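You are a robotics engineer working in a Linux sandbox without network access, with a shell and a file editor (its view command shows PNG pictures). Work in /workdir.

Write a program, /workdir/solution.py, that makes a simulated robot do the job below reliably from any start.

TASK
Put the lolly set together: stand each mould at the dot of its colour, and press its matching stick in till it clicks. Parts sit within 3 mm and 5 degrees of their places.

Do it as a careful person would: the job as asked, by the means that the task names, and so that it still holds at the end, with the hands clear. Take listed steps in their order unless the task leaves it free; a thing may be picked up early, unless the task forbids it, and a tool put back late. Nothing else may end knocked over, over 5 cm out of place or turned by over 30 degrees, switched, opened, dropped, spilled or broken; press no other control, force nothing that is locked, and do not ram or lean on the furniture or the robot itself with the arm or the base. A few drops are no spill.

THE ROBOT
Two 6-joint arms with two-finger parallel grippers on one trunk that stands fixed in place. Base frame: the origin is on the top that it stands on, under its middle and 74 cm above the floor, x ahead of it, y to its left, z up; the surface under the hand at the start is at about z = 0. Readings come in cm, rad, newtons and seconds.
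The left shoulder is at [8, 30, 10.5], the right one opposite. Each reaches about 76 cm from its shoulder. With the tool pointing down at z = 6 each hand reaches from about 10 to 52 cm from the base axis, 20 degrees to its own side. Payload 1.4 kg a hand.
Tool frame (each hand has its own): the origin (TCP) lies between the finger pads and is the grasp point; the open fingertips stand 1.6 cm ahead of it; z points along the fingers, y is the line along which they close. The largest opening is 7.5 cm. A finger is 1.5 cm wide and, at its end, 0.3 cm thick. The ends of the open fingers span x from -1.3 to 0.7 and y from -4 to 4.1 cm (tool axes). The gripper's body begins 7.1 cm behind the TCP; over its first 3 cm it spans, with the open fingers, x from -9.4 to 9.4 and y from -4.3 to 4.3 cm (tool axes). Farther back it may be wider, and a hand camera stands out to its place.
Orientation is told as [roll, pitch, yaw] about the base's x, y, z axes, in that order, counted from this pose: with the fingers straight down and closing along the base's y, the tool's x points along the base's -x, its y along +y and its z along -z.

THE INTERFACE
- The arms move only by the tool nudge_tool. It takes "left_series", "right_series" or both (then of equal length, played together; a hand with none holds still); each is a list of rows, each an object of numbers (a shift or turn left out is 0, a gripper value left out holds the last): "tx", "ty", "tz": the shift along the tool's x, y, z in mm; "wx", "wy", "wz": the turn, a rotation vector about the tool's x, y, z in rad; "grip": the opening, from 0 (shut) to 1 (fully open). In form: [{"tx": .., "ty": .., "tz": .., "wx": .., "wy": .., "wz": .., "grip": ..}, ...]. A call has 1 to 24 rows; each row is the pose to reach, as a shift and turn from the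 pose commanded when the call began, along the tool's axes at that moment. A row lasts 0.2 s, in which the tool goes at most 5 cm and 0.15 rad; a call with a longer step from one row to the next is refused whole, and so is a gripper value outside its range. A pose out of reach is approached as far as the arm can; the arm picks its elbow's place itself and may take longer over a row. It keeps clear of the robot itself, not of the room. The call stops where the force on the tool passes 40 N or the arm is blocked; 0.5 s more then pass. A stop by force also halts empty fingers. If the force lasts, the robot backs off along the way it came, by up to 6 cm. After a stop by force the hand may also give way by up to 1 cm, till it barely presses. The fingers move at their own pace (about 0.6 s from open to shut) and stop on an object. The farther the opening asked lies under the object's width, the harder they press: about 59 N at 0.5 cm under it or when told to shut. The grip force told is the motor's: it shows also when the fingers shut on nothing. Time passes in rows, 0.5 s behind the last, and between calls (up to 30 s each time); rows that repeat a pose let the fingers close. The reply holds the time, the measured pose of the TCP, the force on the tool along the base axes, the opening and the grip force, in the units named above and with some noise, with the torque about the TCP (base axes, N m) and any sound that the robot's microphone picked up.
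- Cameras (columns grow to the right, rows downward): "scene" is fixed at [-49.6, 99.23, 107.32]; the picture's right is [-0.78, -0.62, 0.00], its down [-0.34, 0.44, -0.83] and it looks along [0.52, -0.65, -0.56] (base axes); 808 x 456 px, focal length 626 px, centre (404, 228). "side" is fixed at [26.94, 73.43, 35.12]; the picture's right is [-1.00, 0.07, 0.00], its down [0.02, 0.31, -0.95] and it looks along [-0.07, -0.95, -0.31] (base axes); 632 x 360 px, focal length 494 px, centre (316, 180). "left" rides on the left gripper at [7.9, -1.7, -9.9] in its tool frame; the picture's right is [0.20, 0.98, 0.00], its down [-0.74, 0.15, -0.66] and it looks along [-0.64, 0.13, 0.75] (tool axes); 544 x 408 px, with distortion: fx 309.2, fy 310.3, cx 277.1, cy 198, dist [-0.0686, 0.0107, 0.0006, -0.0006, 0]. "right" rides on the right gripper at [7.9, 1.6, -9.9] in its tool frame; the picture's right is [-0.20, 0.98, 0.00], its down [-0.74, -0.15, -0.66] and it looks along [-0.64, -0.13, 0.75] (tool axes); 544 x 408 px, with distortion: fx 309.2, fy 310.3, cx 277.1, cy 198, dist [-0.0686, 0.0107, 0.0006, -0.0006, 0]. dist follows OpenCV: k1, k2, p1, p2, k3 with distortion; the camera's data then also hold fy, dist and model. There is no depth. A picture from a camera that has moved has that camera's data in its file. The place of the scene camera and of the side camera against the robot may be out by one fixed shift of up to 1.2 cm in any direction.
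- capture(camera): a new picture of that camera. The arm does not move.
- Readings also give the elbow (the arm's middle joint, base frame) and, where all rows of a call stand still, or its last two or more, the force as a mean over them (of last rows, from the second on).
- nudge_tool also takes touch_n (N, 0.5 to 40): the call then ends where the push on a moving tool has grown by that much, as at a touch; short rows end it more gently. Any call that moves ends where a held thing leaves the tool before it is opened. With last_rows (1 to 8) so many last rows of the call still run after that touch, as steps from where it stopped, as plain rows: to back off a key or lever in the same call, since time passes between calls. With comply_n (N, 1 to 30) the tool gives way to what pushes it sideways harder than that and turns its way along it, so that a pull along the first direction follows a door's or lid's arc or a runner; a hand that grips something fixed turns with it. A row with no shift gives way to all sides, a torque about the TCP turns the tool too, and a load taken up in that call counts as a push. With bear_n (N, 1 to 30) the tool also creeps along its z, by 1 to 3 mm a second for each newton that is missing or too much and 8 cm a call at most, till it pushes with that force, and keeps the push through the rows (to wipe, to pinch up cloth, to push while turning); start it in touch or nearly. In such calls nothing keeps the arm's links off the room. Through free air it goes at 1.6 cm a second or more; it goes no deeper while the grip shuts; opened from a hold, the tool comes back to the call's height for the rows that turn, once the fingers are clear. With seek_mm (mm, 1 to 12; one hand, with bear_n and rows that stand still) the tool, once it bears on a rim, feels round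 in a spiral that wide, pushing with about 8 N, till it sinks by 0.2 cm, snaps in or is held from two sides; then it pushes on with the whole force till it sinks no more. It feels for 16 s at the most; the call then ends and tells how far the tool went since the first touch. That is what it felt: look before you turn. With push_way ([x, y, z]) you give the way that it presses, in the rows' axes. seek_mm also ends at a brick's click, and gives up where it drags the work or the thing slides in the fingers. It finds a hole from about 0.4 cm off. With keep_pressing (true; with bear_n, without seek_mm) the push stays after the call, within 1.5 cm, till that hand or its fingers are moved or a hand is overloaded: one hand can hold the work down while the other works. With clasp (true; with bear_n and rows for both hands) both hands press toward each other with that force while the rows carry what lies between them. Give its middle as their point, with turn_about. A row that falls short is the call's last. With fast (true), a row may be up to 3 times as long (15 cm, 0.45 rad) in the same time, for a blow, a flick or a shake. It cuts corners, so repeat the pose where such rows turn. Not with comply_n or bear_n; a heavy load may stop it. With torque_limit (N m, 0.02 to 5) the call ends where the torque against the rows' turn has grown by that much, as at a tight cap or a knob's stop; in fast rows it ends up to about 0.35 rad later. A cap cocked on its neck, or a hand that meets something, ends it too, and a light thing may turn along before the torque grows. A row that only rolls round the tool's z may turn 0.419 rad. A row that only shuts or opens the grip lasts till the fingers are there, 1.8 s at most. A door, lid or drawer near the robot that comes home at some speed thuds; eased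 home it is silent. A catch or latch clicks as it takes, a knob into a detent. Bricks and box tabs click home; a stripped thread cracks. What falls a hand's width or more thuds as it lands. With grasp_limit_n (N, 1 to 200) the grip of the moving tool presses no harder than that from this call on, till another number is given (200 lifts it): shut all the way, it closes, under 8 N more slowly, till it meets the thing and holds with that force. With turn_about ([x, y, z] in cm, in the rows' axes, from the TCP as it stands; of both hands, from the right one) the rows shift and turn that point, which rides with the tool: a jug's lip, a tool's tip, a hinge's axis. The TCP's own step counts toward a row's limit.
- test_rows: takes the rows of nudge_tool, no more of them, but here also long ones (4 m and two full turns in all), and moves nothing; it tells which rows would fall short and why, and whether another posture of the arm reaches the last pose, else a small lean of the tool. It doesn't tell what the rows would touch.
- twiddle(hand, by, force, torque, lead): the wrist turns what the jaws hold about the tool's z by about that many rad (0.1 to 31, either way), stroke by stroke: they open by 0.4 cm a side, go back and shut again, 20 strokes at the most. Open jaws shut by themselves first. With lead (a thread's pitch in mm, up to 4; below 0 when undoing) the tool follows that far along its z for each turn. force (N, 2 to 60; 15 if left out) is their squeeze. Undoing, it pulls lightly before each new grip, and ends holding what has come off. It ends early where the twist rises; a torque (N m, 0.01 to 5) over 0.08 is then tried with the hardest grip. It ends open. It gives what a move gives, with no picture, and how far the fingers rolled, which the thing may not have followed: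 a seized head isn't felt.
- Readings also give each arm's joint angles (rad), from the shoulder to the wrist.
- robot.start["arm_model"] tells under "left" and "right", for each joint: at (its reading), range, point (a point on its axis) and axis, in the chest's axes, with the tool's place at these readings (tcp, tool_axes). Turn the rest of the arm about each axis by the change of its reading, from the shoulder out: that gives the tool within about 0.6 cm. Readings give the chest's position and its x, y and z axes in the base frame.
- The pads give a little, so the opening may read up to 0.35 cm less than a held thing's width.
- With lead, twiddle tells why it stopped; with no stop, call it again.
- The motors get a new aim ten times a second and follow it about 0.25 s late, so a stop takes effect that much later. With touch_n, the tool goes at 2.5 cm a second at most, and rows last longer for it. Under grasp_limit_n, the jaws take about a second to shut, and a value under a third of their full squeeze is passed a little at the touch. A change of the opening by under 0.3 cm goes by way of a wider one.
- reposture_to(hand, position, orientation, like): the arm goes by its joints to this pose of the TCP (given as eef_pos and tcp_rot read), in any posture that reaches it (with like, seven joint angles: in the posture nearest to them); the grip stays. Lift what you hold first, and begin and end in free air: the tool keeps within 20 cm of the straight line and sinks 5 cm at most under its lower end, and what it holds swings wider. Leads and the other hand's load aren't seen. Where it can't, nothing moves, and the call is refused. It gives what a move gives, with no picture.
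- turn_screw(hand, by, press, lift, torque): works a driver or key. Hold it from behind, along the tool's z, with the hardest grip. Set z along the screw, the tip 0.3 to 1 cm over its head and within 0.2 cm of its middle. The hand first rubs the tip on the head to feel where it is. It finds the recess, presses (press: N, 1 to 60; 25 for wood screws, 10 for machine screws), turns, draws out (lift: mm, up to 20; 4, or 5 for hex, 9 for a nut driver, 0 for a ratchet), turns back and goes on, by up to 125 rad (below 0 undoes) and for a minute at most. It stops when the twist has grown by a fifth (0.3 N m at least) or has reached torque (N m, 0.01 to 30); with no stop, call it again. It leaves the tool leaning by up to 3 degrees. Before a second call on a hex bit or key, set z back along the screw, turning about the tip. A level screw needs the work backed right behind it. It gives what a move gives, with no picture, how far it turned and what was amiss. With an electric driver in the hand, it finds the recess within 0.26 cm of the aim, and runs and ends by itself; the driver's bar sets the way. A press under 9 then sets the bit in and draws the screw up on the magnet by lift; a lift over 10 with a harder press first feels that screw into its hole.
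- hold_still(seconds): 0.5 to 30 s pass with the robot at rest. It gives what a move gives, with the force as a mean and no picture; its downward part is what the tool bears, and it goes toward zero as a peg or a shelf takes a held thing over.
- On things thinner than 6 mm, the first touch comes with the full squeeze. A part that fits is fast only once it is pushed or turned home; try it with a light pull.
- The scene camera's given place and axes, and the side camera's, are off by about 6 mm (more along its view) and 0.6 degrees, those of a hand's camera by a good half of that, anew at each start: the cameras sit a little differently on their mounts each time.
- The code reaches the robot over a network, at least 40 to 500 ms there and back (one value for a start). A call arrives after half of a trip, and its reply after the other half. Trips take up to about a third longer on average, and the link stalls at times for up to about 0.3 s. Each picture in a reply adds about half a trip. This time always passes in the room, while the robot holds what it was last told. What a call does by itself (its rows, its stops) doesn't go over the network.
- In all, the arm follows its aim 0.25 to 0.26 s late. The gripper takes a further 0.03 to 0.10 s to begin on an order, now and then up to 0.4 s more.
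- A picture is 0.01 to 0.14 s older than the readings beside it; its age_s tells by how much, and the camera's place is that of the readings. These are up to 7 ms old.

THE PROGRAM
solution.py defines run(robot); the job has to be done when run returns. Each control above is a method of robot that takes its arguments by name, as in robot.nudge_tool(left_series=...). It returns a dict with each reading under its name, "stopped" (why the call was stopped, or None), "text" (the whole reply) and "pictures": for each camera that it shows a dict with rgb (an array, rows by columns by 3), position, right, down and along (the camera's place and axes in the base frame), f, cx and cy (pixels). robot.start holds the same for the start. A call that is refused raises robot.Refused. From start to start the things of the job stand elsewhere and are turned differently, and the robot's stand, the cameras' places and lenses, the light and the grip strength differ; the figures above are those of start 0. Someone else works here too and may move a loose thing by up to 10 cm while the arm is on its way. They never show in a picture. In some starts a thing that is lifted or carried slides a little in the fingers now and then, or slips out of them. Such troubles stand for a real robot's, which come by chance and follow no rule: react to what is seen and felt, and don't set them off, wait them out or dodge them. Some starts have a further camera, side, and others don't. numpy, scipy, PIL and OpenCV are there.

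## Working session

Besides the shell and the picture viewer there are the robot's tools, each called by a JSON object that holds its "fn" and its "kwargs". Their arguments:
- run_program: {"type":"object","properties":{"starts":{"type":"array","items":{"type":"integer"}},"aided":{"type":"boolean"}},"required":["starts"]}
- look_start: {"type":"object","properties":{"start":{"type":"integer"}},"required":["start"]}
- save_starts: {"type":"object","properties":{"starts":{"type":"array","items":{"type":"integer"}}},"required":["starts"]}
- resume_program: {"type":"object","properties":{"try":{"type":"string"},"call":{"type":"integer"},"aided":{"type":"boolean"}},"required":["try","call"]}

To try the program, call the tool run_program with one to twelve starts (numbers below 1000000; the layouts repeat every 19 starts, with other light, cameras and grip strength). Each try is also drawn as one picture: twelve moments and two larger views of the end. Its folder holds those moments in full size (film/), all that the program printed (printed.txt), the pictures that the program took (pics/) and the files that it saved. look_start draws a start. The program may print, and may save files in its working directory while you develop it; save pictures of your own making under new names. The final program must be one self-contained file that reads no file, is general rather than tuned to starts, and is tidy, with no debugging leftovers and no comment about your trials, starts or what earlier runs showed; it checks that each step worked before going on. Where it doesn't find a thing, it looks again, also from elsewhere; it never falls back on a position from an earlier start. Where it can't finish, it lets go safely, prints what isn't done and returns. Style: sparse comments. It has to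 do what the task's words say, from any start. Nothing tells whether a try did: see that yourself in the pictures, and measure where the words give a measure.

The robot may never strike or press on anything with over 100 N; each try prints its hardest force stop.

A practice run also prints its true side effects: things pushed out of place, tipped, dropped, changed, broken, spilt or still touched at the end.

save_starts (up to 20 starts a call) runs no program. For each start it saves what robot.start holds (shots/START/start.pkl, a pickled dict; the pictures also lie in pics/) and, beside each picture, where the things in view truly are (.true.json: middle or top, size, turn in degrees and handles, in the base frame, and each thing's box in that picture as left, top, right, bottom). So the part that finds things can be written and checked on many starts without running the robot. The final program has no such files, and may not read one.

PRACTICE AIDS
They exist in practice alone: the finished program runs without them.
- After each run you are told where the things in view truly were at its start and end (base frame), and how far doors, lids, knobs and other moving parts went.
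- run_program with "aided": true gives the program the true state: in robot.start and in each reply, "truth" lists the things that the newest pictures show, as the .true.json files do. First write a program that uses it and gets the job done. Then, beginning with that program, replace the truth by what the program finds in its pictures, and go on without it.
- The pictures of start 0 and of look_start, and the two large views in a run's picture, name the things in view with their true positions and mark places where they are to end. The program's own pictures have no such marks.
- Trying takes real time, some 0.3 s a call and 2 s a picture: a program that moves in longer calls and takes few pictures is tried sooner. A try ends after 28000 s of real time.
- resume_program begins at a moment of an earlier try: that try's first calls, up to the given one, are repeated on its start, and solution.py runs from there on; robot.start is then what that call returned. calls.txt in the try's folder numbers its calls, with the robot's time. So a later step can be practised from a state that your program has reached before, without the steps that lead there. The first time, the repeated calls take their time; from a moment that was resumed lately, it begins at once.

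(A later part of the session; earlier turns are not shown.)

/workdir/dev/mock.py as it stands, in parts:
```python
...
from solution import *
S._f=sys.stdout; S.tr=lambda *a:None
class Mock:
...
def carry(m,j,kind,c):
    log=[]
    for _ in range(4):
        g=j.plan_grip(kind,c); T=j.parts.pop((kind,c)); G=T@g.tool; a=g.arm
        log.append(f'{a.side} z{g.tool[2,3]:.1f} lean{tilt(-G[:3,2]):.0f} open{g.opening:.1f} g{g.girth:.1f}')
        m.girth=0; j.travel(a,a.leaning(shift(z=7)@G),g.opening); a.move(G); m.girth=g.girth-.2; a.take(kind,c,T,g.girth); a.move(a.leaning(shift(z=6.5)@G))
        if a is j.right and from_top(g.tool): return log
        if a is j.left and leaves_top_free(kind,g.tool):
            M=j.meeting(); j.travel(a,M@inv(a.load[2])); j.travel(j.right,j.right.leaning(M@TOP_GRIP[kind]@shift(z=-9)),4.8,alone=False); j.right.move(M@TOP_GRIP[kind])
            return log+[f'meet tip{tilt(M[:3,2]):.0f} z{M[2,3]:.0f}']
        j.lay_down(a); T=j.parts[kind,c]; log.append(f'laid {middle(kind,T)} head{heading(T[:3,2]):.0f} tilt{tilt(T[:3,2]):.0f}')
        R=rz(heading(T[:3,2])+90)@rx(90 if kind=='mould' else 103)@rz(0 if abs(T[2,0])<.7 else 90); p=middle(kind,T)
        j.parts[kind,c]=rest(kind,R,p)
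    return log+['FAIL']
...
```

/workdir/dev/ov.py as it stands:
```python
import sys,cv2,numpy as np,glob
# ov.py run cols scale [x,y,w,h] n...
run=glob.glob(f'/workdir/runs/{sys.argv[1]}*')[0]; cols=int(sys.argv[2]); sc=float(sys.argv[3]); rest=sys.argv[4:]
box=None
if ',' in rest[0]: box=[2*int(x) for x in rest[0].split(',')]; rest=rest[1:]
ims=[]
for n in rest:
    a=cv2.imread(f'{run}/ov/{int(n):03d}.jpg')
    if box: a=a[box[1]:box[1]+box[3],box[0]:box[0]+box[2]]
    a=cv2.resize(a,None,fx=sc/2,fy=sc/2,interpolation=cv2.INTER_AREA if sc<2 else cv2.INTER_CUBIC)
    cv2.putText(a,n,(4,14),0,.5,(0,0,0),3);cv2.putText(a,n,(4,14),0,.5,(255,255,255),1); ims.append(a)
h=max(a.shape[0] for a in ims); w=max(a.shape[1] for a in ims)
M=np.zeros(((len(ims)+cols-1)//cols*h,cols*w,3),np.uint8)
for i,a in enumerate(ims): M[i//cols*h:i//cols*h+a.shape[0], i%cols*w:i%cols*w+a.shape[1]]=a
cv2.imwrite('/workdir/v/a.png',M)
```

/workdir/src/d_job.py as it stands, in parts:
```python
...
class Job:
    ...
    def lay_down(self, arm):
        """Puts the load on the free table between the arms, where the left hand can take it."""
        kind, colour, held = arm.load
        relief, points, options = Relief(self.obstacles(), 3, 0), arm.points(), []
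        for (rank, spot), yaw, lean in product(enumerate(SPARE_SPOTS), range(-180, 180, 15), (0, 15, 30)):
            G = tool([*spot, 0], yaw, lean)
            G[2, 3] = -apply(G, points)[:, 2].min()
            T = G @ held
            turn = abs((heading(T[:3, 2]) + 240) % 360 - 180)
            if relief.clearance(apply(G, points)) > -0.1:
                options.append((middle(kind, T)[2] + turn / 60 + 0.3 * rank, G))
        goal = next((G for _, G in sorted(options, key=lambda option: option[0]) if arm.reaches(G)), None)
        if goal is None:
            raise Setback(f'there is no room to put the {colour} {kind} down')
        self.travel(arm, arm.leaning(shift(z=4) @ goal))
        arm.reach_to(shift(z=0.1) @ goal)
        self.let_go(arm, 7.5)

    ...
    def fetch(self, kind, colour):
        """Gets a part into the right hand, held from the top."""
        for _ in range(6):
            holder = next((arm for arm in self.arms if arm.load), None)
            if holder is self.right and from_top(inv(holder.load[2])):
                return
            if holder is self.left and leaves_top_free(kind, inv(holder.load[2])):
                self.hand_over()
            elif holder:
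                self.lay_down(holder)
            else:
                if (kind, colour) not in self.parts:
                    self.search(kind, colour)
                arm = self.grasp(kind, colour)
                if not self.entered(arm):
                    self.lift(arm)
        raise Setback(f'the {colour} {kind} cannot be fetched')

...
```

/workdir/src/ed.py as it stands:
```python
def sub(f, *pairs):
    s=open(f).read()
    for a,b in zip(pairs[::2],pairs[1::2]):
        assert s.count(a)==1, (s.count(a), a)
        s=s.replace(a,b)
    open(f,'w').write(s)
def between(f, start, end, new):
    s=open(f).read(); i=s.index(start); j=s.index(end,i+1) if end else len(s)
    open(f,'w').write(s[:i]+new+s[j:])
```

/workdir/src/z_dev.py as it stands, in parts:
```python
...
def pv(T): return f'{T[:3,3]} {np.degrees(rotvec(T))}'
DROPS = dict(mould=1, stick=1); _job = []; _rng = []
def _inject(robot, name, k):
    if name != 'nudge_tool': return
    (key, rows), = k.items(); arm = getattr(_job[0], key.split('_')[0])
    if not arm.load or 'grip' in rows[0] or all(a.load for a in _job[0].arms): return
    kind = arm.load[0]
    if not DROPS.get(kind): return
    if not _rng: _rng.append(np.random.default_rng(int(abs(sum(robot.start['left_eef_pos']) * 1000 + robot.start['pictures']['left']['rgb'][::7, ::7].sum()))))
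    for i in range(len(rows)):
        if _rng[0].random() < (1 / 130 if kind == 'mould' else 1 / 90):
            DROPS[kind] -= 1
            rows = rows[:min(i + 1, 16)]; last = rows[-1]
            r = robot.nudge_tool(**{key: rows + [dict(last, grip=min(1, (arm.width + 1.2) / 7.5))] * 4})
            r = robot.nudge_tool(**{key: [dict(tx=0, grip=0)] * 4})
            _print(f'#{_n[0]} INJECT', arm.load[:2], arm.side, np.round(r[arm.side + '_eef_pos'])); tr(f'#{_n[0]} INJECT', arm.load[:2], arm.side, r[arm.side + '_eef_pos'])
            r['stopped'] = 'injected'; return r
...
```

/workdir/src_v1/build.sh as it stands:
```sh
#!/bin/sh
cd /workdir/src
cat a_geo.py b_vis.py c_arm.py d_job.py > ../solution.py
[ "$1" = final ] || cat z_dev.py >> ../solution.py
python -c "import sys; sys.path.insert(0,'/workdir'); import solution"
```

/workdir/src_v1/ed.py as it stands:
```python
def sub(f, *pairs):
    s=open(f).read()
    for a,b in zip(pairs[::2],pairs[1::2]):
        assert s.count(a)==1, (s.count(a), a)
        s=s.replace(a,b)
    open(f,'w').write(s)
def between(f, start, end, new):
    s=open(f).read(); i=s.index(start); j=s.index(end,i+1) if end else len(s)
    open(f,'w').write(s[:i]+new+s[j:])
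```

```bash
cd /workdir/src; python - <<'E'
from ed import *
sub('d_job.py', "range(-180, 180, 15), (0, 15, 30)):", "range(-180, 180, 15), range(0, 61, 15)):")
E
./build.sh; cd ..; sed -i 's/j.right.leaning(M@TOP_GRIP\[kind\]@shift(z=-9))/j.right.leaning(M@TOP_GRIP[kind]@shift(2.5,0,-9))/' dev/mock.py; sed -i 's/^S._f=sys.stdout;/S.DROPS.clear(); S._f=sys.stdout;/' dev/mock.py; timeout 500 python dev/mock.py 3 16 2>&1 | cut -c1-260
```

```text
#0 mould red ['left z-6.6 lean15 open7.4 g4.8', 'meet tip55 z17'] 0.6 84
#0 mould yellow ['left z-6.6 lean15 open7.4 g4.8', 'meet tip55 z17'] 0.8 84
#0 mould green ['left z-6.6 lean15 open7.4 g4.8', 'meet tip55 z17'] 0.7 87
#0 mould blue ['left z-6.6 lean15 open7.4 g4.8', 'meet tip55 z17'] 0.6 86
#0 stick red ['right z2.9 lean15 open3.8 g1.2'] 0.1 28
#0 stick yellow ['right z2.9 lean15 open3.8 g1.2'] 0.1 35
#0 stick green ['right z2.9 lean15 open3.8 g1.2'] 0.1 26
#0 stick blue ['right z2.9 lean15 open3.8 g1.2'] 0.1 32
#0 mould [ 18. -35.] 108 0 ['right z-6.6 lean15 open7.4 g4.8', 'laid [20.56 -1.56  1.4 ] head-45 tilt90', 'left z-6.6 lean15 open7.4 g4.8', 'meet tip55 z17']
#0 stick [ 18. -19.] -8 90 ['left z-4.6 lean15 open2.9 g0.3', 'meet tip55 z17']
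#0 mould [24. -1.] 71 0 ['left z-6.6 lean15 open7.4 g4.8', 'meet tip55 z17']
#0 stick [15. 26.] -73 0 ['left z-3.5 lean15 open3.8 g1.2', 'laid [16.11 -2.89  1.43] head-135 tilt103', 'left z-4.5 lean15 open3.8 g1.2', 'meet tip55 z17']
#0 mould [44. -6.] -10 0 ['left z-7.6 lean30 open7.4 g4.8', 'meet tip55 z17']
#0 stick [16.  4.] -45 90 ['left z-4.6 lean15 open2.9 g0.3', 'meet tip55 z17']
#0 mould [42. -0.] 66 0 ['left z-6.6 lean15 open7.4 g4.8', 'meet tip55 z17']
#0 stick [29.  8.] 136 90 ['left z-4.6 lean15 open2.9 g0.3', 'meet tip55 z17']
#0 mould [ 43. -22.] -7 90 ['right z-7.6 lean15 open3.4 g2.6', 'laid [20.6  -2.77  2.5 ] head-60 tilt90', 'left z-6.6 lean15 open5.2 g2.6', 'meet tip55 z17']
#0 stick [21.  7.] 91 0 ['left z-3.5 lean15 open3.8 g1.2', 'meet tip55 z17']
#0 mould [ 45. -38.] 126 90 ['right z-2.5 lean0 open5.2 g2.6', 'laid [17.66  1.34  2.5 ] head-45 tilt90', 'left z-6.6 lean15 open5.2 g2.6', 'meet tip55 z17']
#0 stick [47. -3.] 38 0 ['left z-3.5 lean15 open3.8 g1.2', 'meet tip55 z17']
#0 mould [41. 11.] -161 0 ['left z-6.6 lean15 open7.4 g4.8', 'laid [17.44 -1.56  1.4 ] head-135 tilt90', 'right z-6.6 lean15 open7.4 g4.8', 'laid [20.1  -1.91  1.4 ] head-60 tilt90', 'left z-6.6 lean15 open7.4 g4.8', 'meet tip55 z17']
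#0 stick [ 18. -39.] -103 0 ['right z-3.5 lean30 open3.8 g1.2', 'laid [21.16 -3.75  1.63] head-60 tilt88', 'left z-3.5 lean15 open3.8 g1.2', 'meet tip55 z17']
#0 mould [ 19. -30.] -3 0 ['left z-7.6 lean30 open7.4 g4.8', 'meet tip55 z17']
#0 stick [47.  4.] -103 0 ['left z-3.5 lean15 open3.8 g1.2', 'laid [16.11 -2.89  1.43] head-135 tilt103', 'left z-4.5 lean15 open3.8 g1.2', 'meet tip55 z17']
```

```bash
cd /workdir/src; python - <<'E'
from ed import *
sub('d_job.py', """        for _ in range(6):
            holder""", """        for _ in range(9):
            holder""")
sub('z_dev.py', "DROPS = dict(mould=1, stick=1)", "DROPS = dict(mould=2, stick=1)", "1 / 130 if kind == 'mould' else 1 / 90", "1 / 110 if kind == 'mould' else 1 / 110")
E
./build.sh
```

```text
(no output)
```

{"fn": "run_program", "kwargs": {"starts": [35,36,37,38,39,40,41,42,43,44,45,46], "aided": true}}

```text
start 35: the program ran to its end; ended at 731 s after 469 calls; force stops 0; side effects: none; picture: runs/015_start35/film.png
truly, at the start (base frame, cm): lolly stand middle [33.4, -16.2, 3.2], turned -76.0 degrees; red lolly mould middle [43.6, 9.2, 2.0], turned -91.0 degrees; yellow lolly mould middle [33.9, 21.8, 2.0], turned -91.0 degrees; green lolly mould middle [33.7, 9.4, 2.0], turned -91.0 degrees; blue lolly mould middle [43.9, 21.6, 2.0], turned -91.0 degrees; red lolly stick middle [33.4, -42.6, 7.0], turned -99.0 degrees; yellow lolly stick middle [45.6, -44.6, 7.0], turned -99.0 degrees; green lolly stick middle [27.3, -41.6, 7.0], turned -99.0 degrees; blue lolly stick middle [39.5, -43.6, 7.0], turned -99.0 degrees; mould board middle [38.8, 15.5, 0.4], turned -91.0 degrees; stick board middle [36.5, -43.1, 3.4], turned -99.0 degrees; wooden tray middle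 [40.0, 62.2, 1.3], turned -90.0 degrees; folded green t-shirt middle [11.6, 60.8, 3.0], turned -89.0 degrees
truly, at the end (base frame, cm): lolly stand middle [33.4, -16.2, 3.2], turned -76.0 degrees; red lolly mould middle [31.5, -8.6, 5.3], turned 104.0 degrees; yellow lolly mould middle [32.8, -13.7, 5.3], turned -76.0 degrees; green lolly mould middle [34.0, -18.7, 5.3], turned -76.0 degrees; blue lolly mould middle [35.4, -23.7, 5.3], turned -76.0 degrees; red lolly stick middle [31.6, -8.6, 9.2], turned -76.0 degrees; yellow lolly stick middle [32.8, -13.7, 9.2], turned -77.0 degrees; green lolly stick middle [34.0, -18.7, 9.2], turned -76.0 degrees; blue lolly stick middle [35.4, -23.7, 9.2], turned -76.0 degrees; stick board middle [36.5, -43.1, 3.4], turned -99.0 degrees; mould board middle [38.8, 15.5, 0.4], turned -91.0 degrees; folded green t-shirt middle [11.6, 60.8, 3.0], turned -89.0 degrees; wooden tray middle [40.0, 62.2, 1.3], turned -90.0 degrees; lolly set leaflet middle [63.0, -17.7, 13.3], turned -89.0 degrees
#27 INJECT ('mould', 'red') left [37.  8. 12.]
#28 Trying again: a part has slipped out of the left hand
#54 INJECT ('mould', 'red') left [32.  4. 14.]
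#55 Trying again: a part has slipped out of the left hand
#467 The lolly set is together.
#467 calls 467 cpu 51

start 36: the program ran to its end; ended at 600 s after 396 calls; force stops 0; side effects: none; picture: runs/015_start36/film.png
truly, at the start (base frame, cm): lolly stand middle [32.0, -12.9, 3.2], turned -81.0 degrees; red lolly mould middle [41.7, 9.1, 2.0], turned -92.0 degrees; yellow lolly mould middle [32.1, 21.7, 2.0], turned -92.0 degrees; green lolly mould middle [31.7, 9.3, 2.0], turned -92.0 degrees; blue lolly mould middle [42.1, 21.5, 2.0], turned -92.0 degrees; red lolly stick middle [33.7, -41.7, 7.0], turned -101.0 degrees; yellow lolly stick middle [45.9, -44.0, 7.0], turned -101.0 degrees; green lolly stick middle [27.6, -40.6, 7.0], turned -101.0 degrees; blue lolly stick middle [39.8, -42.8, 7.0], turned -101.0 degrees; mould board middle [36.9, 15.4, 0.4], turned -92.0 degrees; stick board middle [36.7, -42.3, 3.4], turned -101.0 degrees; wooden tray middle [40.0, 62.2, 1.3], turned -90.0 degrees; folded green t-shirt middle [11.6, 60.8, 3.0], turned -89.0 degrees; folded green t-shirt middle [12.1, 61.3, 1.0], turned -91.0 degrees; lolly set leaflet middle [61.8, -9.5, 13.3], turned -89.0 degrees
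truly, at the end (base frame, cm): lolly stand middle [32.0, -12.9, 3.2], turned -81.0 degrees; red lolly mould middle [30.8, -5.1, 5.3], turned -81.0 degrees; yellow lolly mould middle [31.6, -10.3, 5.3], turned -81.0 degrees; green lolly mould middle [32.4, -15.4, 5.3], turned -81.0 degrees; blue lolly mould middle [33.3, -20.5, 5.3], turned -81.0 degrees; red lolly stick middle [30.8, -5.1, 9.2], turned -81.0 degrees; yellow lolly stick middle [31.7, -10.3, 9.2], turned -81.0 degrees; green lolly stick middle [32.4, -15.4, 9.2], turned -81.0 degrees; blue lolly stick middle [33.4, -20.5, 9.1], turned -81.0 degrees; stick board middle [36.7, -42.3, 3.4], turned -100.0 degrees; mould board middle [36.9, 15.4, 0.4], turned -92.0 degrees; folded green t-shirt middle [11.6, 60.8, 3.0], turned -89.0 degrees; folded green t-shirt middle [12.1, 61.3, 1.0], turned -91.0 degrees; wooden tray middle [40.0, 62.2, 1.3], turned -90.0 degrees
#396 The lolly set is together.
#396 calls 396 cpu 36

start 37: the program ran to its end; ended at 742 s after 557 calls; force stops 0; side effects: none; picture: runs/015_start37/film.png
truly, at the start (base frame, cm): lolly stand middle [38.6, -19.2, 3.2], turned -65.0 degrees; red lolly mould middle [41.1, 8.9, 2.0], turned -93.0 degrees; yellow lolly mould middle [31.7, 21.7, 2.0], turned -93.0 degrees; green lolly mould middle [31.1, 9.3, 2.0], turned -93.0 degrees; blue lolly mould middle [41.7, 21.3, 2.0], turned -93.0 degrees; red lolly stick middle [34.2, -46.5, 7.0], turned -66.0 degrees; yellow lolly stick middle [45.5, -41.5, 7.0], turned -66.0 degrees; green lolly stick middle [28.5, -49.0, 7.0], turned -66.0 degrees; blue lolly stick middle [39.9, -44.0, 7.0], turned -66.0 degrees; mould board middle [36.4, 15.3, 0.4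], turned -93.0 degrees; stick board middle [37.0, -45.2, 3.4], turned -66.0 degrees; wooden tray middle [40.0, 62.2, 1.3], turned -90.0 degrees; folded green t-shirt middle [11.6, 60.8, 3.0], turned -89.0 degrees; folded green t-shirt middle [12.1, 61.3, 1.0], turned -91.0 degrees
truly, at the end (base frame, cm): lolly stand middle [38.6, -19.2, 3.2], turned -65.0 degrees; red lolly mould middle [35.4, -12.1, 5.3], turned -65.0 degrees; yellow lolly mould middle [37.6, -16.8, 5.3], turned -65.0 degrees; green lolly mould middle [39.6, -21.6, 5.3], turned -65.0 degrees; blue lolly mould middle [41.8, -26.3, 5.3], turned -65.0 degrees; red lolly stick middle [35.4, -12.1, 9.2], turned -65.0 degrees; yellow lolly stick middle [37.6, -16.8, 9.2], turned -66.0 degrees; green lolly stick middle [39.6, -21.6, 9.2], turned -65.0 degrees; blue lolly stick middle [41.9, -26.3, 9.1], turned -66.0 degrees; stick board middle [37.0, -45.2, 3.4], turned -66.0 degrees; mould board middle [36.4, 15.3, 0.4], turned -93.0 degrees; folded green t-shirt middle [11.6, 60.8, 3.0], turned -89.0 degrees; folded green t-shirt middle [12.1, 61.3, 1.0], turned -91.0 degrees; wooden tray middle [40.0, 62.2, 1.3], turned -90.0 degrees; lolly set leaflet middle [60.5, -11.2, 13.3], turned -90.0 degrees
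#19 Trying again: the red mould has moved
#90 INJECT ('mould', 'yellow') left [32. 24.  3.]
#91 Trying again: the left arm was stopped: injected
#126 INJECT ('mould', 'yellow') right [ 38. -17.  12.]
#127 Trying again: a part has slipped out of the right hand
#308 INJECT ('stick', 'red') right [ 29. -18.  22.]
#309 Trying again: a part has slipped out of the right hand
#554 The lolly set is together.
#554 calls 554 cpu 64

start 38: the program ran to its end; ended at 820 s after 511 calls; force stops 0; side effects: none; picture: runs/015_start38/film.png
truly, at the start (base frame, cm): lolly stand middle [35.3, -17.8, 3.2], turned -95.0 degrees; red lolly mould middle [41.0, 9.2, 2.0], turned -84.0 degrees; yellow lolly mould middle [29.7, 20.4, 2.0], turned -84.0 degrees; green lolly mould middle [31.1, 8.1, 2.0], turned -84.0 degrees; blue lolly mould middle [39.6, 21.5, 2.0], turned -84.0 degrees; red lolly stick middle [33.6, -43.4, 7.0], turned -69.0 degrees; yellow lolly stick middle [45.2, -39.0, 7.0], turned -69.0 degrees; green lolly stick middle [27.8, -45.6, 7.0], turned -69.0 degrees; blue lolly stick middle [39.4, -41.2, 7.0], turned -69.0 degrees; mould board middle [35.4, 14.8, 0.4], turned -84.0 degrees; stick board middle [36.5, -42.3, 3.4], turned -69.0 degrees; wooden tray middle [40.0, 62.2, 1.3], turned -90.0 degrees; folded green t-shirt middle [11.6, 60.8, 3.0], turned -89.0 degrees; folded green t-shirt middle [12.1, 61.3, 1.0], turned -91.0 degrees
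truly, at the end (base frame, cm): lolly stand middle [35.3, -17.8, 3.2], turned -95.0 degrees; red lolly mould middle [36.1, -10.0, 5.3], turned -95.0 degrees; yellow lolly mould middle [35.6, -15.2, 5.3], turned -95.0 degrees; green lolly mould middle [35.0, -20.3, 5.3], turned -95.0 degrees; blue lolly mould middle [34.6, -25.5, 5.3], turned 85.0 degrees; red lolly stick middle [36.1, -10.0, 9.2], turned -96.0 degrees; yellow lolly stick middle [35.6, -15.2, 9.2], turned -96.0 degrees; green lolly stick middle [35.0, -20.4, 9.2], turned -96.0 degrees; blue lolly stick middle [34.6, -25.5, 9.2], turned -96.0 degrees; stick board middle [36.5, -42.3, 3.4], turned -69.0 degrees; mould board middle [35.4, 14.8, 0.4], turned -84.0 degrees; folded green t-shirt middle [11.6, 60.8, 3.0], turned -89.0 degrees; folded green t-shirt middle [12.1, 61.3, 1.0], turned -91.0 degrees; wooden tray middle [40.0, 62.2, 1.3], turned -90.0 degrees
#141 INJECT ('mould', 'green') left [31. 11.  4.]
#142 Trying again: the left arm was stopped: injected
#225 INJECT ('mould', 'blue') right [ 35. -26.  16.]
#226 Trying again: a part has slipped out of the right hand
#509 The lolly set is together.
#509 calls 509 cpu 54

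start 39: the program ran to its end; ended at 712 s after 511 calls; force stops 0; side effects: none; picture: runs/015_start39/film.png
truly, at the start (base frame, cm): lolly stand middle [33.9, -14.7, 3.2], turned -97.0 degrees; red lolly mould middle [42.0, 9.3, 2.0], turned -90.0 degrees; yellow lolly mould middle [32.0, 21.7, 2.0], turned -90.0 degrees; green lolly mould middle [32.0, 9.3, 2.0], turned -90.0 degrees; blue lolly mould middle [42.0, 21.7, 2.0], turned -90.0 degrees; red lolly stick middle [34.2, -44.0, 7.0], turned -92.0 degrees; yellow lolly stick middle [46.6, -44.5, 7.0], turned -92.0 degrees; green lolly stick middle [28.0, -43.7, 7.0], turned -92.0 degrees; blue lolly stick middle [40.4, -44.2, 7.0], turned -92.0 degrees; mould board middle [37.0, 15.5, 0.4], turned -90.0 degrees; stick board middle [37.3, -44.1, 3.4], turned -92.0 degrees; wooden tray middle [40.0, 62.2, 1.3], turned -90.0 degrees
truly, at the end (base frame, cm): lolly stand middle [33.9, -14.7, 3.2], turned -97.0 degrees; red lolly mould middle [34.8, -6.9, 5.3], turned -97.0 degrees; yellow lolly mould middle [34.2, -12.0, 5.3], turned -97.0 degrees; green lolly mould middle [33.6, -17.2, 5.3], turned -97.0 degrees; blue lolly mould middle [32.9, -22.3, 5.3], turned -97.0 degrees; red lolly stick middle [34.8, -6.9, 9.2], turned -97.0 degrees; yellow lolly stick middle [34.2, -12.0, 9.2], turned -98.0 degrees; green lolly stick middle [33.5, -17.2, 9.2], turned -97.0 degrees; blue lolly stick middle [32.9, -22.3, 9.2], turned -97.0 degrees; stick board middle [37.3, -44.2, 3.4], turned -92.0 degrees; mould board middle [37.0, 15.5, 0.4], turned -90.0 degrees; wooden tray middle [40.0, 62.2, 1.3], turned -90.0 degrees
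#29 INJECT ('mould', 'red') left [42. 12.  8.]
#30 Trying again: a part has slipped out of the left hand
#354 INJECT ('stick', 'green') right [ 30. -30.  20.]
#355 Trying again: a part has slipped out of the right hand
#509 The lolly set is together.
#509 calls 509 cpu 56

start 40: the program ran to its end; ended at 817 s after 545 calls; force stops 0; side effects: none; picture: runs/015_start40/film.png
truly, at the start (base frame, cm): lolly stand middle [39.0, -16.9, 3.2], turned -85.0 degrees; red lolly mould middle [38.8, 9.6, 2.0], turned -83.0 degrees; yellow lolly mould middle [27.3, 20.8, 2.0], turned -83.0 degrees; green lolly mould middle [28.8, 8.4, 2.0], turned -83.0 degrees; blue lolly mould middle [37.3, 22.0, 2.0], turned -83.0 degrees; red lolly stick middle [34.5, -45.0, 7.0], turned -97.0 degrees; yellow lolly stick middle [46.8, -46.5, 7.0], turned -97.0 degrees; green lolly stick middle [28.4, -44.2, 7.0], turned -97.0 degrees; blue lolly stick middle [40.7, -45.7, 7.0], turned -97.0 degrees; mould board middle [33.1, 15.2, 0.4], turned -83.0 degrees; stick board middle [37.6, -45.3, 3.4], turned -97.0 degrees; wooden tray middle [40.0, 62.2, 1.3], turned -90.0 degrees; folded green t-shirt middle [11.6, 60.8, 3.0], turned -89.0 degrees; folded green t-shirt middle [12.1, 61.3, 1.0], turned -91.0 degrees
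truly, at the end (base frame, cm): lolly stand middle [39.0, -16.9, 3.2], turned -85.0 degrees; red lolly mould middle [38.3, -9.2, 5.3], turned -85.0 degrees; yellow lolly mould middle [38.7, -14.3, 5.3], turned -85.0 degrees; green lolly mould middle [39.2, -19.4, 5.3], turned -85.0 degrees; blue lolly mould middle [39.7, -24.6, 5.3], turned -85.0 degrees; red lolly stick middle [38.4, -9.2, 9.2], turned -86.0 degrees; yellow lolly stick middle [38.8, -14.3, 9.2], turned -86.0 degrees; green lolly stick middle [39.2, -19.4, 9.2], turned -86.0 degrees; blue lolly stick middle [39.8, -24.6, 9.2], turned -85.0 degrees; stick board middle [37.6, -45.3, 3.4], turned -97.0 degrees; mould board middle [33.1, 15.2, 0.4], turned -83.0 degrees; folded green t-shirt middle [11.6, 60.8, 3.0], turned -89.0 degrees; folded green t-shirt middle [12.1, 61.3, 1.0], turned -91.0 degrees; wooden tray middle [40.0, 62.2, 1.3], turned -90.0 degrees; lolly set leaflet middle [59.4, -12.7, 13.3], turned -95.0 degrees
#43 INJECT ('mould', 'red') right [25. -1. 17.]
#44 Trying again: a part has slipped out of the right hand
#72 INJECT ('mould', 'red') left [16.  2.  8.]
#73 Trying again: a part has slipped out of the left hand
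#386 INJECT ('stick', 'red') right [ 34. -45.  13.]
#387 Trying again: the right arm was stopped: injected
#542 The lolly set is together.
#542 calls 542 cpu 65

start 41: the program ran to its end; ended at 1116 s after 713 calls; force stops 0; side effects: none; picture: runs/015_start41/film.png
truly, at the start (base frame, cm): lolly stand middle [37.3, -14.8, 3.2], turned -110.0 degrees; red lolly mould middle [41.1, 9.6, 2.0], turned -84.0 degrees; yellow lolly mould middle [29.9, 20.9, 2.0], turned -84.0 degrees; green lolly mould middle [31.1, 8.6, 2.0], turned -84.0 degrees; blue lolly mould middle [39.8, 21.9, 2.0], turned -84.0 degrees; red lolly stick middle [33.2, -47.0, 7.0], turned -90.0 degrees; yellow lolly stick middle [45.6, -47.0, 7.0], turned -90.0 degrees; green lolly stick middle [27.0, -47.0, 7.0], turned -90.0 degrees; blue lolly stick middle [39.4, -47.0, 7.0], turned -90.0 degrees; mould board middle [35.5, 15.2, 0.4], turned -84.0 degrees; stick board middle [36.3, -47.0, 3.4], turned -90.0 degrees; wooden tray middle [40.0, 62.2, 1.3], turned -90.0 degrees; folded green t-shirt middle [11.6, 60.8, 3.0], turned -89.0 degrees; folded green t-shirt middle [12.1, 61.3, 1.0], turned -91.0 degrees
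truly, at the end (base frame, cm): lolly stand middle [37.3, -14.8, 3.2], turned -110.0 degrees; red lolly mould middle [39.9, -7.4, 5.3], turned -110.0 degrees; yellow lolly mould middle [38.3, -12.3, 5.3], turned -110.0 degrees; green lolly mould middle [36.4, -17.2, 5.3], turned -110.0 degrees; blue lolly mould middle [34.7, -22.1, 5.3], turned -110.0 degrees; red lolly stick middle [19.8, -4.9, 2.8], turned -150.0 degrees; yellow lolly stick middle [38.3, -12.3, 9.2], turned -110.0 degrees; green lolly stick middle [36.5, -17.2, 9.2], turned -110.0 degrees; blue lolly stick middle [34.8, -22.1, 9.2], turned -111.0 degrees; stick board middle [36.3, -47.0, 3.4], turned -90.0 degrees; mould board middle [35.5, 15.2, 0.4], turned -84.0 degrees; folded green t-shirt middle [11.6, 60.8, 3.0], turned -89.0 degrees; folded green t-shirt middle [12.1, 61.3, 1.0], turned -91.0 degrees; wooden tray middle [40.0, 62.2, 1.3], turned -90.0 degrees; lolly set leaflet middle [61.9, -17.2, 13.3], turned -87.0 degrees
#56 INJECT ('mould', 'red') right [40. -7. 11.]
#57 Trying again: the right arm was stopped: injected
#100 INJECT ('mould', 'yellow') left [30. 23.  7.]
#101 Trying again: a part has slipped out of the left hand
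#174 Trying again: the green mould is not where it was
#336 INJECT ('stick', 'red') right [ 39. -27.  21.]
#337 Trying again: a part has slipped out of the right hand
#392 Trying again: the red stick is not seen in the hand
#417 Trying again: the red stick is not seen in the hand
#424 Trying again: the red stick is not seen in the hand
#429 Trying again: the red stick is not seen in the hand
#453 Trying again: the red stick is not seen for the handover
#459 Trying again: the red stick is not seen for the handover
#465 Trying again: the red stick is not seen for the handover
#606 Trying again: the red stick is not seen in the hand
#615 Trying again: the red stick is not seen for the handover
#644 Trying again: the red stick is not seen for the handover
#651 Trying again: the red stick is not seen for the handover
#657 Trying again: the red stick is not seen for the handover
#682 Trying again: the red stick is not seen in the hand
#691 Trying again: the red stick is not seen for the handover
#700 Trying again: the red stick is not seen for the handover
#710 Not in place: red stick
#710 calls 710 cpu 74

start 42: the program ran to its end; ended at 1505 s after 1116 calls; force stops 0; side effects: none; picture: runs/015_start42/film.png
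truly, at the start (base frame, cm): lolly stand middle [34.3, -13.0, 3.2], turned -72.0 degrees; red lolly mould middle [37.2, 8.4, 2.0], turned -96.0 degrees; yellow lolly mould middle [28.6, 21.8, 2.0], turned -96.0 degrees; green lolly mould middle [27.2, 9.5, 2.0], turned -96.0 degrees; blue lolly mould middle [38.5, 20.8, 2.0], turned -96.0 degrees; red lolly stick middle [33.7, -47.4, 7.0], turned -81.0 degrees; yellow lolly stick middle [46.0, -45.6, 7.0], turned -81.0 degrees; green lolly stick middle [27.6, -48.4, 7.0], turned -81.0 degrees; blue lolly stick middle [39.9, -46.5, 7.0], turned -81.0 degrees; mould board middle [32.9, 15.1, 0.4], turned -96.0 degrees; stick board middle [36.8, -47.0, 3.4], turned -81.0 degrees; wooden tray middle [40.0, 62.2, 1.3], turned -90.0 degrees; folded green t-shirt middle [11.6, 60.8, 3.0], turned -89.0 degrees
truly, at the end (base frame, cm): lolly stand middle [34.0, -13.4, 3.2], turned -74.0 degrees; red lolly mould middle [31.9, -5.8, 5.3], turned -74.0 degrees; yellow lolly mould middle [33.3, -10.9, 5.3], turned -74.0 degrees; green lolly mould middle [34.7, -15.8, 5.3], turned -74.0 degrees; blue lolly mould middle [36.1, -20.9, 5.3], turned -74.0 degrees; red lolly stick middle [31.9, -5.8, 9.2], turned -74.0 degrees; yellow lolly stick middle [33.3, -10.8, 9.2], turned -75.0 degrees; green lolly stick middle [34.7, -15.9, 9.2], turned -74.0 degrees; blue lolly stick middle [36.2, -20.8, 9.1], turned -74.0 degrees; stick board middle [36.8, -47.0, 3.4], turned -81.0 degrees; mould board middle [32.9, 15.1, 0.4], turned -96.0 degrees; folded green t-shirt middle [11.6, 60.8, 3.0], turned -89.0 degrees; wooden tray middle [40.0, 62.2, 1.3], turned -90.0 degrees; lolly set leaflet middle [59.2, -13.7, 13.3], turned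 -86.0 degrees
#62 INJECT ('mould', 'red') right [32. -6. 12.]
#63 Trying again: a part has slipped out of the right hand
#94 INJECT ('mould', 'red') right [32. -6. 16.]
#95 Trying again: a part has slipped out of the right hand
#155 Trying again: the yellow mould has moved
#322 Trying again: the mould does not go in
#348 Trying again: the mould does not go in
#414 Trying again: the mould does not go in
#442 Trying again: the mould does not go in
#472 Trying again: the mould does not go in
#548 Trying again: the mould does not go in
#562 Trying again: the green mould is not where it was
#924 INJECT ('stick', 'blue') right [ 37. -20.  15.]
#925 Trying again: the right arm was stopped: injected
#969 Trying again: the blue stick is not home
#1024 Trying again: the blue stick is not home
#1056 Trying again: the blue stick is not home
#1079 Trying again: the blue stick is not seen in the hand
#1113 The lolly set is together.
#1113 calls 1113 cpu 113

start 43: the program ran to its end; ended at 1886 s after 1074 calls; force stops 0; side effects: none; picture: runs/015_start43/film.png
truly, at the start (base frame, cm): lolly stand middle [37.7, -18.8, 3.2], turned -79.0 degrees; red lolly mould middle [40.0, 9.0, 2.0], turned -93.0 degrees; yellow lolly mould middle [30.6, 21.9, 2.0], turned -93.0 degrees; green lolly mould middle [30.0, 9.5, 2.0], turned -93.0 degrees; blue lolly mould middle [40.6, 21.4, 2.0], turned -93.0 degrees; red lolly stick middle [34.8, -48.1, 7.0], turned -85.0 degrees; yellow lolly stick middle [47.2, -47.0, 7.0], turned -85.0 degrees; green lolly stick middle [28.6, -48.7, 7.0], turned -85.0 degrees; blue lolly stick middle [41.0, -47.5, 7.0], turned -85.0 degrees; mould board middle [35.3, 15.5, 0.4], turned -93.0 degrees; stick board middle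 [37.9, -47.8, 3.4], turned -85.0 degrees; wooden tray middle [40.0, 62.2, 1.3], turned -90.0 degrees; folded green t-shirt middle [11.6, 60.8, 3.0], turned -89.0 degrees; folded green t-shirt middle [12.1, 61.3, 1.0], turned -91.0 degrees
truly, at the end (base frame, cm): lolly stand middle [37.7, -18.8, 3.2], turned -79.0 degrees; red lolly mould middle [36.3, -11.2, 5.3], turned -79.0 degrees; yellow lolly mould middle [37.2, -16.2, 5.3], turned -80.0 degrees; green lolly mould middle [38.2, -21.3, 5.3], turned -79.0 degrees; blue lolly mould middle [39.2, -26.4, 5.3], turned -79.0 degrees; red lolly stick middle [12.4, -30.4, 1.7], turned 57.0 degrees; yellow lolly stick middle [37.3, -16.2, 9.2], turned -80.0 degrees; green lolly stick middle [38.2, -21.3, 9.2], turned -79.0 degrees; blue lolly stick middle [39.2, -26.4, 9.2], turned -80.0 degrees; stick board middle [37.9, -47.8, 3.4], turned -85.0 degrees; mould board middle [35.3, 15.5, 0.4], turned -93.0 degrees; folded green t-shirt middle [11.6, 60.8, 3.0], turned -89.0 degrees; folded green t-shirt middle [12.1, 61.3, 1.0], turned -91.0 degrees; wooden tray middle [40.0, 62.2, 1.3], turned -90.0 degrees; lolly set leaflet middle [60.7, -13.0, 13.3], turned -85.0 degrees
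#45 INJECT ('mould', 'red') right [ 29. -12.  22.]
#46 Trying again: a part has slipped out of the right hand
#77 INJECT ('mould', 'red') right [ 37. -11.  16.]
#78 Trying again: a part has slipped out of the right hand
#323 INJECT ('stick', 'red') right [ 34. -24.  21.]
#324 Trying again: a part has slipped out of the right hand
#509 Trying again: the red stick is not found
#700 Trying again: the red stick is not found
#743 Trying again: the right hand did not arrive
#872 Trying again: the right hand did not arrive
#877 Trying again: the right hand did not arrive
#881 Trying again: the right hand did not arrive
#885 Trying again: the right hand did not arrive
#889 Trying again: the right hand did not arrive
#893 Trying again: the right hand did not arrive
#896 Trying again: the right hand did not arrive
#1048 Trying again: the right arm was stopped: stopped in row 17 (right hand): the arm was blocked (arm near the robot's body); the commanded pose is now the measured one
#1052 Trying again: the right hand did not arrive
#1056 Trying again: the right hand did not arrive
#1058 Trying again: the right hand did not arrive
#1062 Trying again: the right hand did not arrive
#1064 Trying again: the right hand did not arrive
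#1066 Trying again: the right hand did not arrive
#1068 Trying again: the right hand did not arrive
#1071 Not in place: red stick
#1071 calls 1071 cpu 186

start 44: the program ran to its end; ended at 1333 s after 1046 calls; force stops 0; side effects: none; picture: runs/015_start44/film.png
truly, at the start (base frame, cm): lolly stand middle [32.3, -12.1, 3.2], turned -85.0 degrees; red lolly mould middle [38.8, 9.5, 2.0], turned -85.0 degrees; yellow lolly mould middle [27.8, 21.1, 2.0], turned -85.0 degrees; green lolly mould middle [28.9, 8.7, 2.0], turned -85.0 degrees; blue lolly mould middle [37.8, 21.9, 2.0], turned -85.0 degrees; red lolly stick middle [34.5, -48.0, 7.0], turned -101.0 degrees; yellow lolly stick middle [46.6, -50.3, 7.0], turned -101.0 degrees; green lolly stick middle [28.4, -46.8, 7.0], turned -101.0 degrees; blue lolly stick middle [40.5, -49.1, 7.0], turned -101.0 degrees; mould board middle [33.3, 15.3, 0.4], turned -85.0 degrees; stick board middle [37.5, -48.5, 3.4], turned -101.0 degrees; wooden tray middle [40.0, 62.2, 1.3], turned -90.0 degrees; folded green t-shirt middle [11.6, 60.8, 3.0], turned -89.0 degrees; folded green t-shirt middle [12.1, 61.3, 1.0], turned -91.0 degrees; lolly set leaflet middle [61.1, -8.5, 13.3], turned -88.0 degrees
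truly, at the end (base frame, cm): lolly stand middle [32.3, -12.1, 3.2], turned -85.0 degrees; red lolly mould middle [31.7, -4.2, 5.3], turned -85.0 degrees; yellow lolly mould middle [32.1, -9.4, 5.3], turned -85.0 degrees; green lolly mould middle [32.5, -14.7, 5.3], turned 95.0 degrees; blue lolly mould middle [33.0, -19.8, 5.3], turned -85.0 degrees; red lolly stick middle [31.7, -4.2, 9.2], turned -85.0 degrees; yellow lolly stick middle [32.1, -9.4, 9.2], turned -85.0 degrees; green lolly stick middle [32.5, -14.7, 9.2], turned -85.0 degrees; blue lolly stick middle [33.0, -19.8, 9.2], turned -85.0 degrees; mould board middle [33.3, 15.3, 0.4], turned -85.0 degrees; stick board middle [37.5, -48.5, 3.4], turned -101.0 degrees; folded green t-shirt middle [11.6, 60.8, 3.0], turned -89.0 degrees; folded green t-shirt middle [12.1, 61.3, 1.0], turned -91.0 degrees; wooden tray middle [40.0, 62.2, 1.3], turned -90.0 degrees
#91 INJECT ('mould', 'yellow') left [27. 12. 11.]
#92 Trying again: a part has slipped out of the left hand
#185 INJECT ('mould', 'green') right [27. -6. 19.]
#186 Trying again: a part has slipped out of the right hand
#216 Trying again: a part has slipped out of the left hand
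#348 Trying again: the mould does not go in
#373 Trying again: the mould does not go in
#437 Trying again: the mould does not go in
#472 Trying again: the mould does not go in
#501 Trying again: the mould does not go in
#518 Trying again: the blue mould has moved
#573 Trying again: the mould does not go in
#601 Trying again: the mould does not go in
#627 INJECT ('stick', 'red') right [ 38. -25.  20.]
#628 Trying again: a part has slipped out of the right hand
#868 Trying again: the stand is not seen
#883 Trying again: the blue mould is not where it was
#922 Trying again: the blue mould is not where it was
#1043 The lolly set is together.
#1043 calls 1043 cpu 116

start 45: the simulator could not run this start; take another

start 46: the program ran to its end; ended at 848 s after 546 calls; force stops 0; side effects: none; picture: runs/015_start46/film.png
truly, at the start (base frame, cm): lolly stand middle [32.9, -13.4, 3.2], turned -87.0 degrees; red lolly mould middle [39.2, 8.8, 2.0], turned -93.0 degrees; yellow lolly mould middle [29.9, 21.7, 2.0], turned -93.0 degrees; green lolly mould middle [29.3, 9.3, 2.0], turned -93.0 degrees; blue lolly mould middle [39.9, 21.2, 2.0], turned -93.0 degrees; red lolly stick middle [34.0, -45.0, 7.0], turned -77.0 degrees; yellow lolly stick middle [46.1, -42.2, 7.0], turned -77.0 degrees; green lolly stick middle [28.0, -46.4, 7.0], turned -77.0 degrees; blue lolly stick middle [40.1, -43.6, 7.0], turned -77.0 degrees; mould board middle [34.6, 15.2, 0.4], turned -93.0 degrees; stick board middle [37.1, -44.3, 3.4], turned -77.0 degrees; wooden tray middle [40.0, 62.2, 1.3], turned -90.0 degrees; folded green t-shirt middle [11.6, 60.8, 3.0], turned -89.0 degrees; folded green t-shirt middle [12.1, 61.3, 1.0], turned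 -91.0 degrees
truly, at the end (base frame, cm): lolly stand middle [32.8, -13.4, 3.2], turned -88.0 degrees; red lolly mould middle [32.5, -5.5, 5.3], turned 92.0 degrees; yellow lolly mould middle [32.7, -10.8, 5.3], turned -87.0 degrees; green lolly mould middle [32.9, -15.9, 5.3], turned -88.0 degrees; blue lolly mould middle [33.1, -21.1, 5.3], turned -88.0 degrees; red lolly stick middle [32.5, -5.5, 9.2], turned -88.0 degrees; yellow lolly stick middle [32.7, -10.8, 9.2], turned -88.0 degrees; green lolly stick middle [32.9, -15.9, 9.2], turned -87.0 degrees; blue lolly stick middle [33.1, -21.1, 9.2], turned -88.0 degrees; stick board middle [37.0, -44.3, 3.4], turned -77.0 degrees; mould board middle [34.6, 15.2, 0.4], turned -93.0 degrees; folded green t-shirt middle [11.6, 60.8, 3.0], turned -89.0 degrees; folded green t-shirt middle [12.1, 61.3, 1.0], turned -91.0 degrees; wooden tray middle [40.0, 62.2, 1.3], turned -90.0 degrees
#19 Trying again: the red mould has moved
#59 INJECT ('mould', 'red') right [25. -9. 23.]
#60 Trying again: a part has slipped out of the right hand
#88 INJECT ('mould', 'red') left [21. -4.  6.]
#89 Trying again: a part has slipped out of the left hand
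#544 The lolly set is together.
#544 calls 544 cpu 62
```

```bash
cd /workdir; show(){ awk -v a=$2 -v b=$3 '{n=$1; sub("#","",n); n+=0} n>=a && n<=b' runs/$1/trace.txt; }; show 015_start42 283 312 | cut -c1-130 | grep -v "stand \[" | head -48;  show 015_start44 314 336 | cut -c1-130 | grep "MEAS\|load\|==" | head -24
```

```text
  #284 r n=2 at [24.64 -0.2  15.37] off [ 0.13 -0.28 -0.23] [ 0.6  -1.07  0.12] F [-1.  -1.3 -1. ] w 4.8 
  #285 r n=2 at [24.82 -0.07 15.25] off [ 0.09 -0.32 -0.35] [ 0.42 -1.07  0.04] F [-1.1 -1.  -1.2] w 4.8 
  #286 r n=5 at [24.92  0.09 15.43] off [ 0.19 -0.16 -0.17] [ 1.07 -1.58  0.61] F [-2.1 -2.3  0.1] w 2.37 
  #287 l n=4 at [24.08  5.39 13.27] off [-0.13  0.11 -0.22] [0.42 0.41 0.05] F [ 0.6 -0.5 -0.7] w 7.48 
  #288 l n=4 at [24.11 11.5  14.68] off [-0.08  0.1  -0.56] [ 0.64  0.26 -0.08] F [ 1.4 -1.3 -0.8] w 7.48 
  #289 load 0.59 tool in part [ 0.41 -0.05 -0.82] lean 12.1
#289 t=461.7 == park ['left']
  #290 l n=17 at [23.92 31.96 17.79] off [-0.08 -0.04 -0.21] [-0.48 -0.18 -0.46] F [-0.9  0.6 -2.3] w 7.48 
#290 t=466.4 == stand_mould []
  #291 r n=18 at [ 26.29 -18.87  22.66] off [ 0.01 -0.04 -0.34] [ 0.92 -0.65  0.25] F [-1.2 -0.3 -1. ] w 2.29 
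  #292 load 0.62 tool in part [ 0.41 -0.05 -0.82] lean 12.1
  #293 r n=7 at [ 35.76 -15.88  17.12] off [-0.07 -0.16 -0.18] [ 0.57 -0.57  0.24] F [-1.6  0.  -2.4] w 2.29 
  #294 load 0.62 tool in part [ 0.37 -0.05 -0.78] lean 11.8
  #294 MEASURE [-0.03 -0.31  8.24] [ 0.49 -1.07  0.19] tip [ 0.14 -0.24 -0.56]
  #295 r n=3 at [ 36.05 -15.57  16.44] off [ 0.3  -0.14  0.19] [ 1.08 -1.11  0.22] F [ 0.4 -0.6  0.7] w 2.29 
  #296 load 0.61 tool in part [ 0.37 -0.05 -0.78] lean 11.8
  #296 MEASURE [ 0.38 -0.27  7.6 ] [ 0.33 -0.59 -0.27] tip [ 0.47 -0.22 -1.2 ]
  #297 r n=3 at [ 35.66 -15.53  15.06] off [ 0.35 -0.24 -0.09] [ 0.63 -0.6   0.11] F [1.7 0.1 0.4] w 2.29 
  #298 load 0.55 tool in part [ 0.37 -0.05 -0.78] lean 11.8
  #298 MEASURE [ 0.08 -0.09  6.15] [-0.53  0.59 -0.43] tip [-0.01 -0.17 -2.65]
  #299 r n=2 at [ 35.64 -15.5   14.98] off [ 0.43 -0.28 -0.42] [ 0.11 -0.15 -0.11] F [ 1.2  0.3 -0.5] w 2.29 
  #300 load 0.54 tool in part [ 0.37 -0.05 -0.78] lean 11.8
  #300 MEASURE [ 0.08 -0.05  6.05] [-0.51  0.62 -0.28] tip [-0.02 -0.12 -2.75]
  #301 r n=2 at [ 35.48 -15.52  15.21] off [ 0.35 -0.33 -0.44] [-0.05 -0.28 -0.27] F [2.3 0.7 0.1] w 2.29 
  #302 load 0.55 tool in part [ 0.37 -0.05 -0.78] lean 11.8
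  #302 MEASURE [-0.09 -0.01  6.27] [-0.2  -0.12 -0.18] tip [-0.07 -0.04 -2.53]
  #303 r n=4 at [ 35.55 -15.5   13.99] off [ 0.34 -0.35  0.41] [ 0.02 -0.75 -0.25] F [2.5 2.  6.2] w 2.29 
  #304 load 0.66 tool in part [ 0.4  -0.05 -0.89] lean 15.6
  #304 MEASURE [-0.05  0.02  5.24] [-0.26  3.26  0.09] tip [-0.55 -0.02 -3.55]
  #305 r n=3 at [ 35.49 -15.5   14.71] off [ 0.19 -0.36 -0.85] [-0.41  0.56 -0.33] F [-0.5 -0.2 -0.4] w 2.29 
  #306 load 0.50 tool in part [ 0.35 -0.05 -0.9 ] lean 17.2
  #306 MEASURE [-0.03  0.02  5.91] [ 0.07  3.07 -0.01] tip [-0.5   0.04 -2.88]
  #307 r n=2 at [ 35.77 -15.35  15.84] off [ 0.38 -0.21 -0.32] [ 0.4   0.06 -0.15] F [2.3 1.1 1.3] w 2.29 
  #308 load 0.51 tool in part [ 0.35 -0.05 -0.9 ] lean 17.2
  #308 MEASURE [0.23 0.06 7.02] [ 0.6  -0.65  0.17] tip [ 0.33  0.16 -1.78]
  #309 r n=2 at [ 35.59 -15.49  15.28] off [ 0.41 -0.21 -0.26] [ 0.83 -0.18 -0.07] F [1.7 1.3 1.5] w 2.29 
  #310 load 0.58 tool in part [ 0.37 -0.05 -0.9 ] lean 16.5
  #310 MEASURE [-0.    0.01  6.46] [ 0.31 -0.98  0.12] tip [ 0.15  0.06 -2.34]
  #311 r n=2 at [ 35.48 -15.56  15.23] off [ 0.31 -0.26 -0.15] [ 0.86 -0.88  0.14] F [-0.4  0.2 -0.9] w 2.29 
  #312 load 0.54 tool in part [ 0.37 -0.05 -0.9 ] lean 16.5
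  #312 MEASURE [-0.13 -0.02  6.43] [-0.13 -0.74  0.16] tip [-0.01 -0.04 -2.37]
  #325 load 0.62 tool in part [-0.04 -0.   -0.26] lean 10.2
#325 t=472.6 == park ['left']
#326 t=477.2 == stand_mould []
  #328 load 0.70 tool in part [-0.04 -0.   -0.26] lean 10.2
  #330 load 0.72 tool in part [-0.04 -0.   -0.26] lean 10.2
  #330 MEASURE [-0.33 -0.65  8.62] [0.68 0.91 0.23] tip [-0.47 -0.55 -0.18]
  #332 load 0.71 tool in part [-0.04 -0.   -0.26] lean 10.2
  #332 MEASURE [ 0.45 -0.4   7.48] [ 0.32 -0.3  -0.32] tip [ 0.5  -0.35 -1.32]
  #334 load 0.71 tool in part [-0.04 -0.   -0.26] lean 10.2
  #334 MEASURE [0.03 0.08 6.03] [-0.53  0.67 -0.28] tip [-0.08 -0.   -2.77]
  #336 load 0.72 tool in part [-0.04 -0.   -0.26] lean 10.2
  #336 MEASURE [-0.15  0.14  5.06] [-0.19 -0.92  0.28] tip [-0.01  0.11 -3.74]
```

```bash
cd /workdir; python dev/ov.py 015_start42 4 1.15 130,0,280,300 283 289 292 302 304 310 2>&1 || ls runs/015_start42/ov | sed -n 90,110p; cp v/a.png v/b.png; python dev/ov.py 015_start44 4 1.15 130,0,280,300 325 328 334 336;  python - <<'E'
import cv2,numpy as np
a=cv2.imread('/workdir/v/a.png');b=cv2.imread('/workdir/v/b.png'); cv2.imwrite('/workdir/v/a.png',np.vstack([b,a]))
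E
```

```text
(no output)
```

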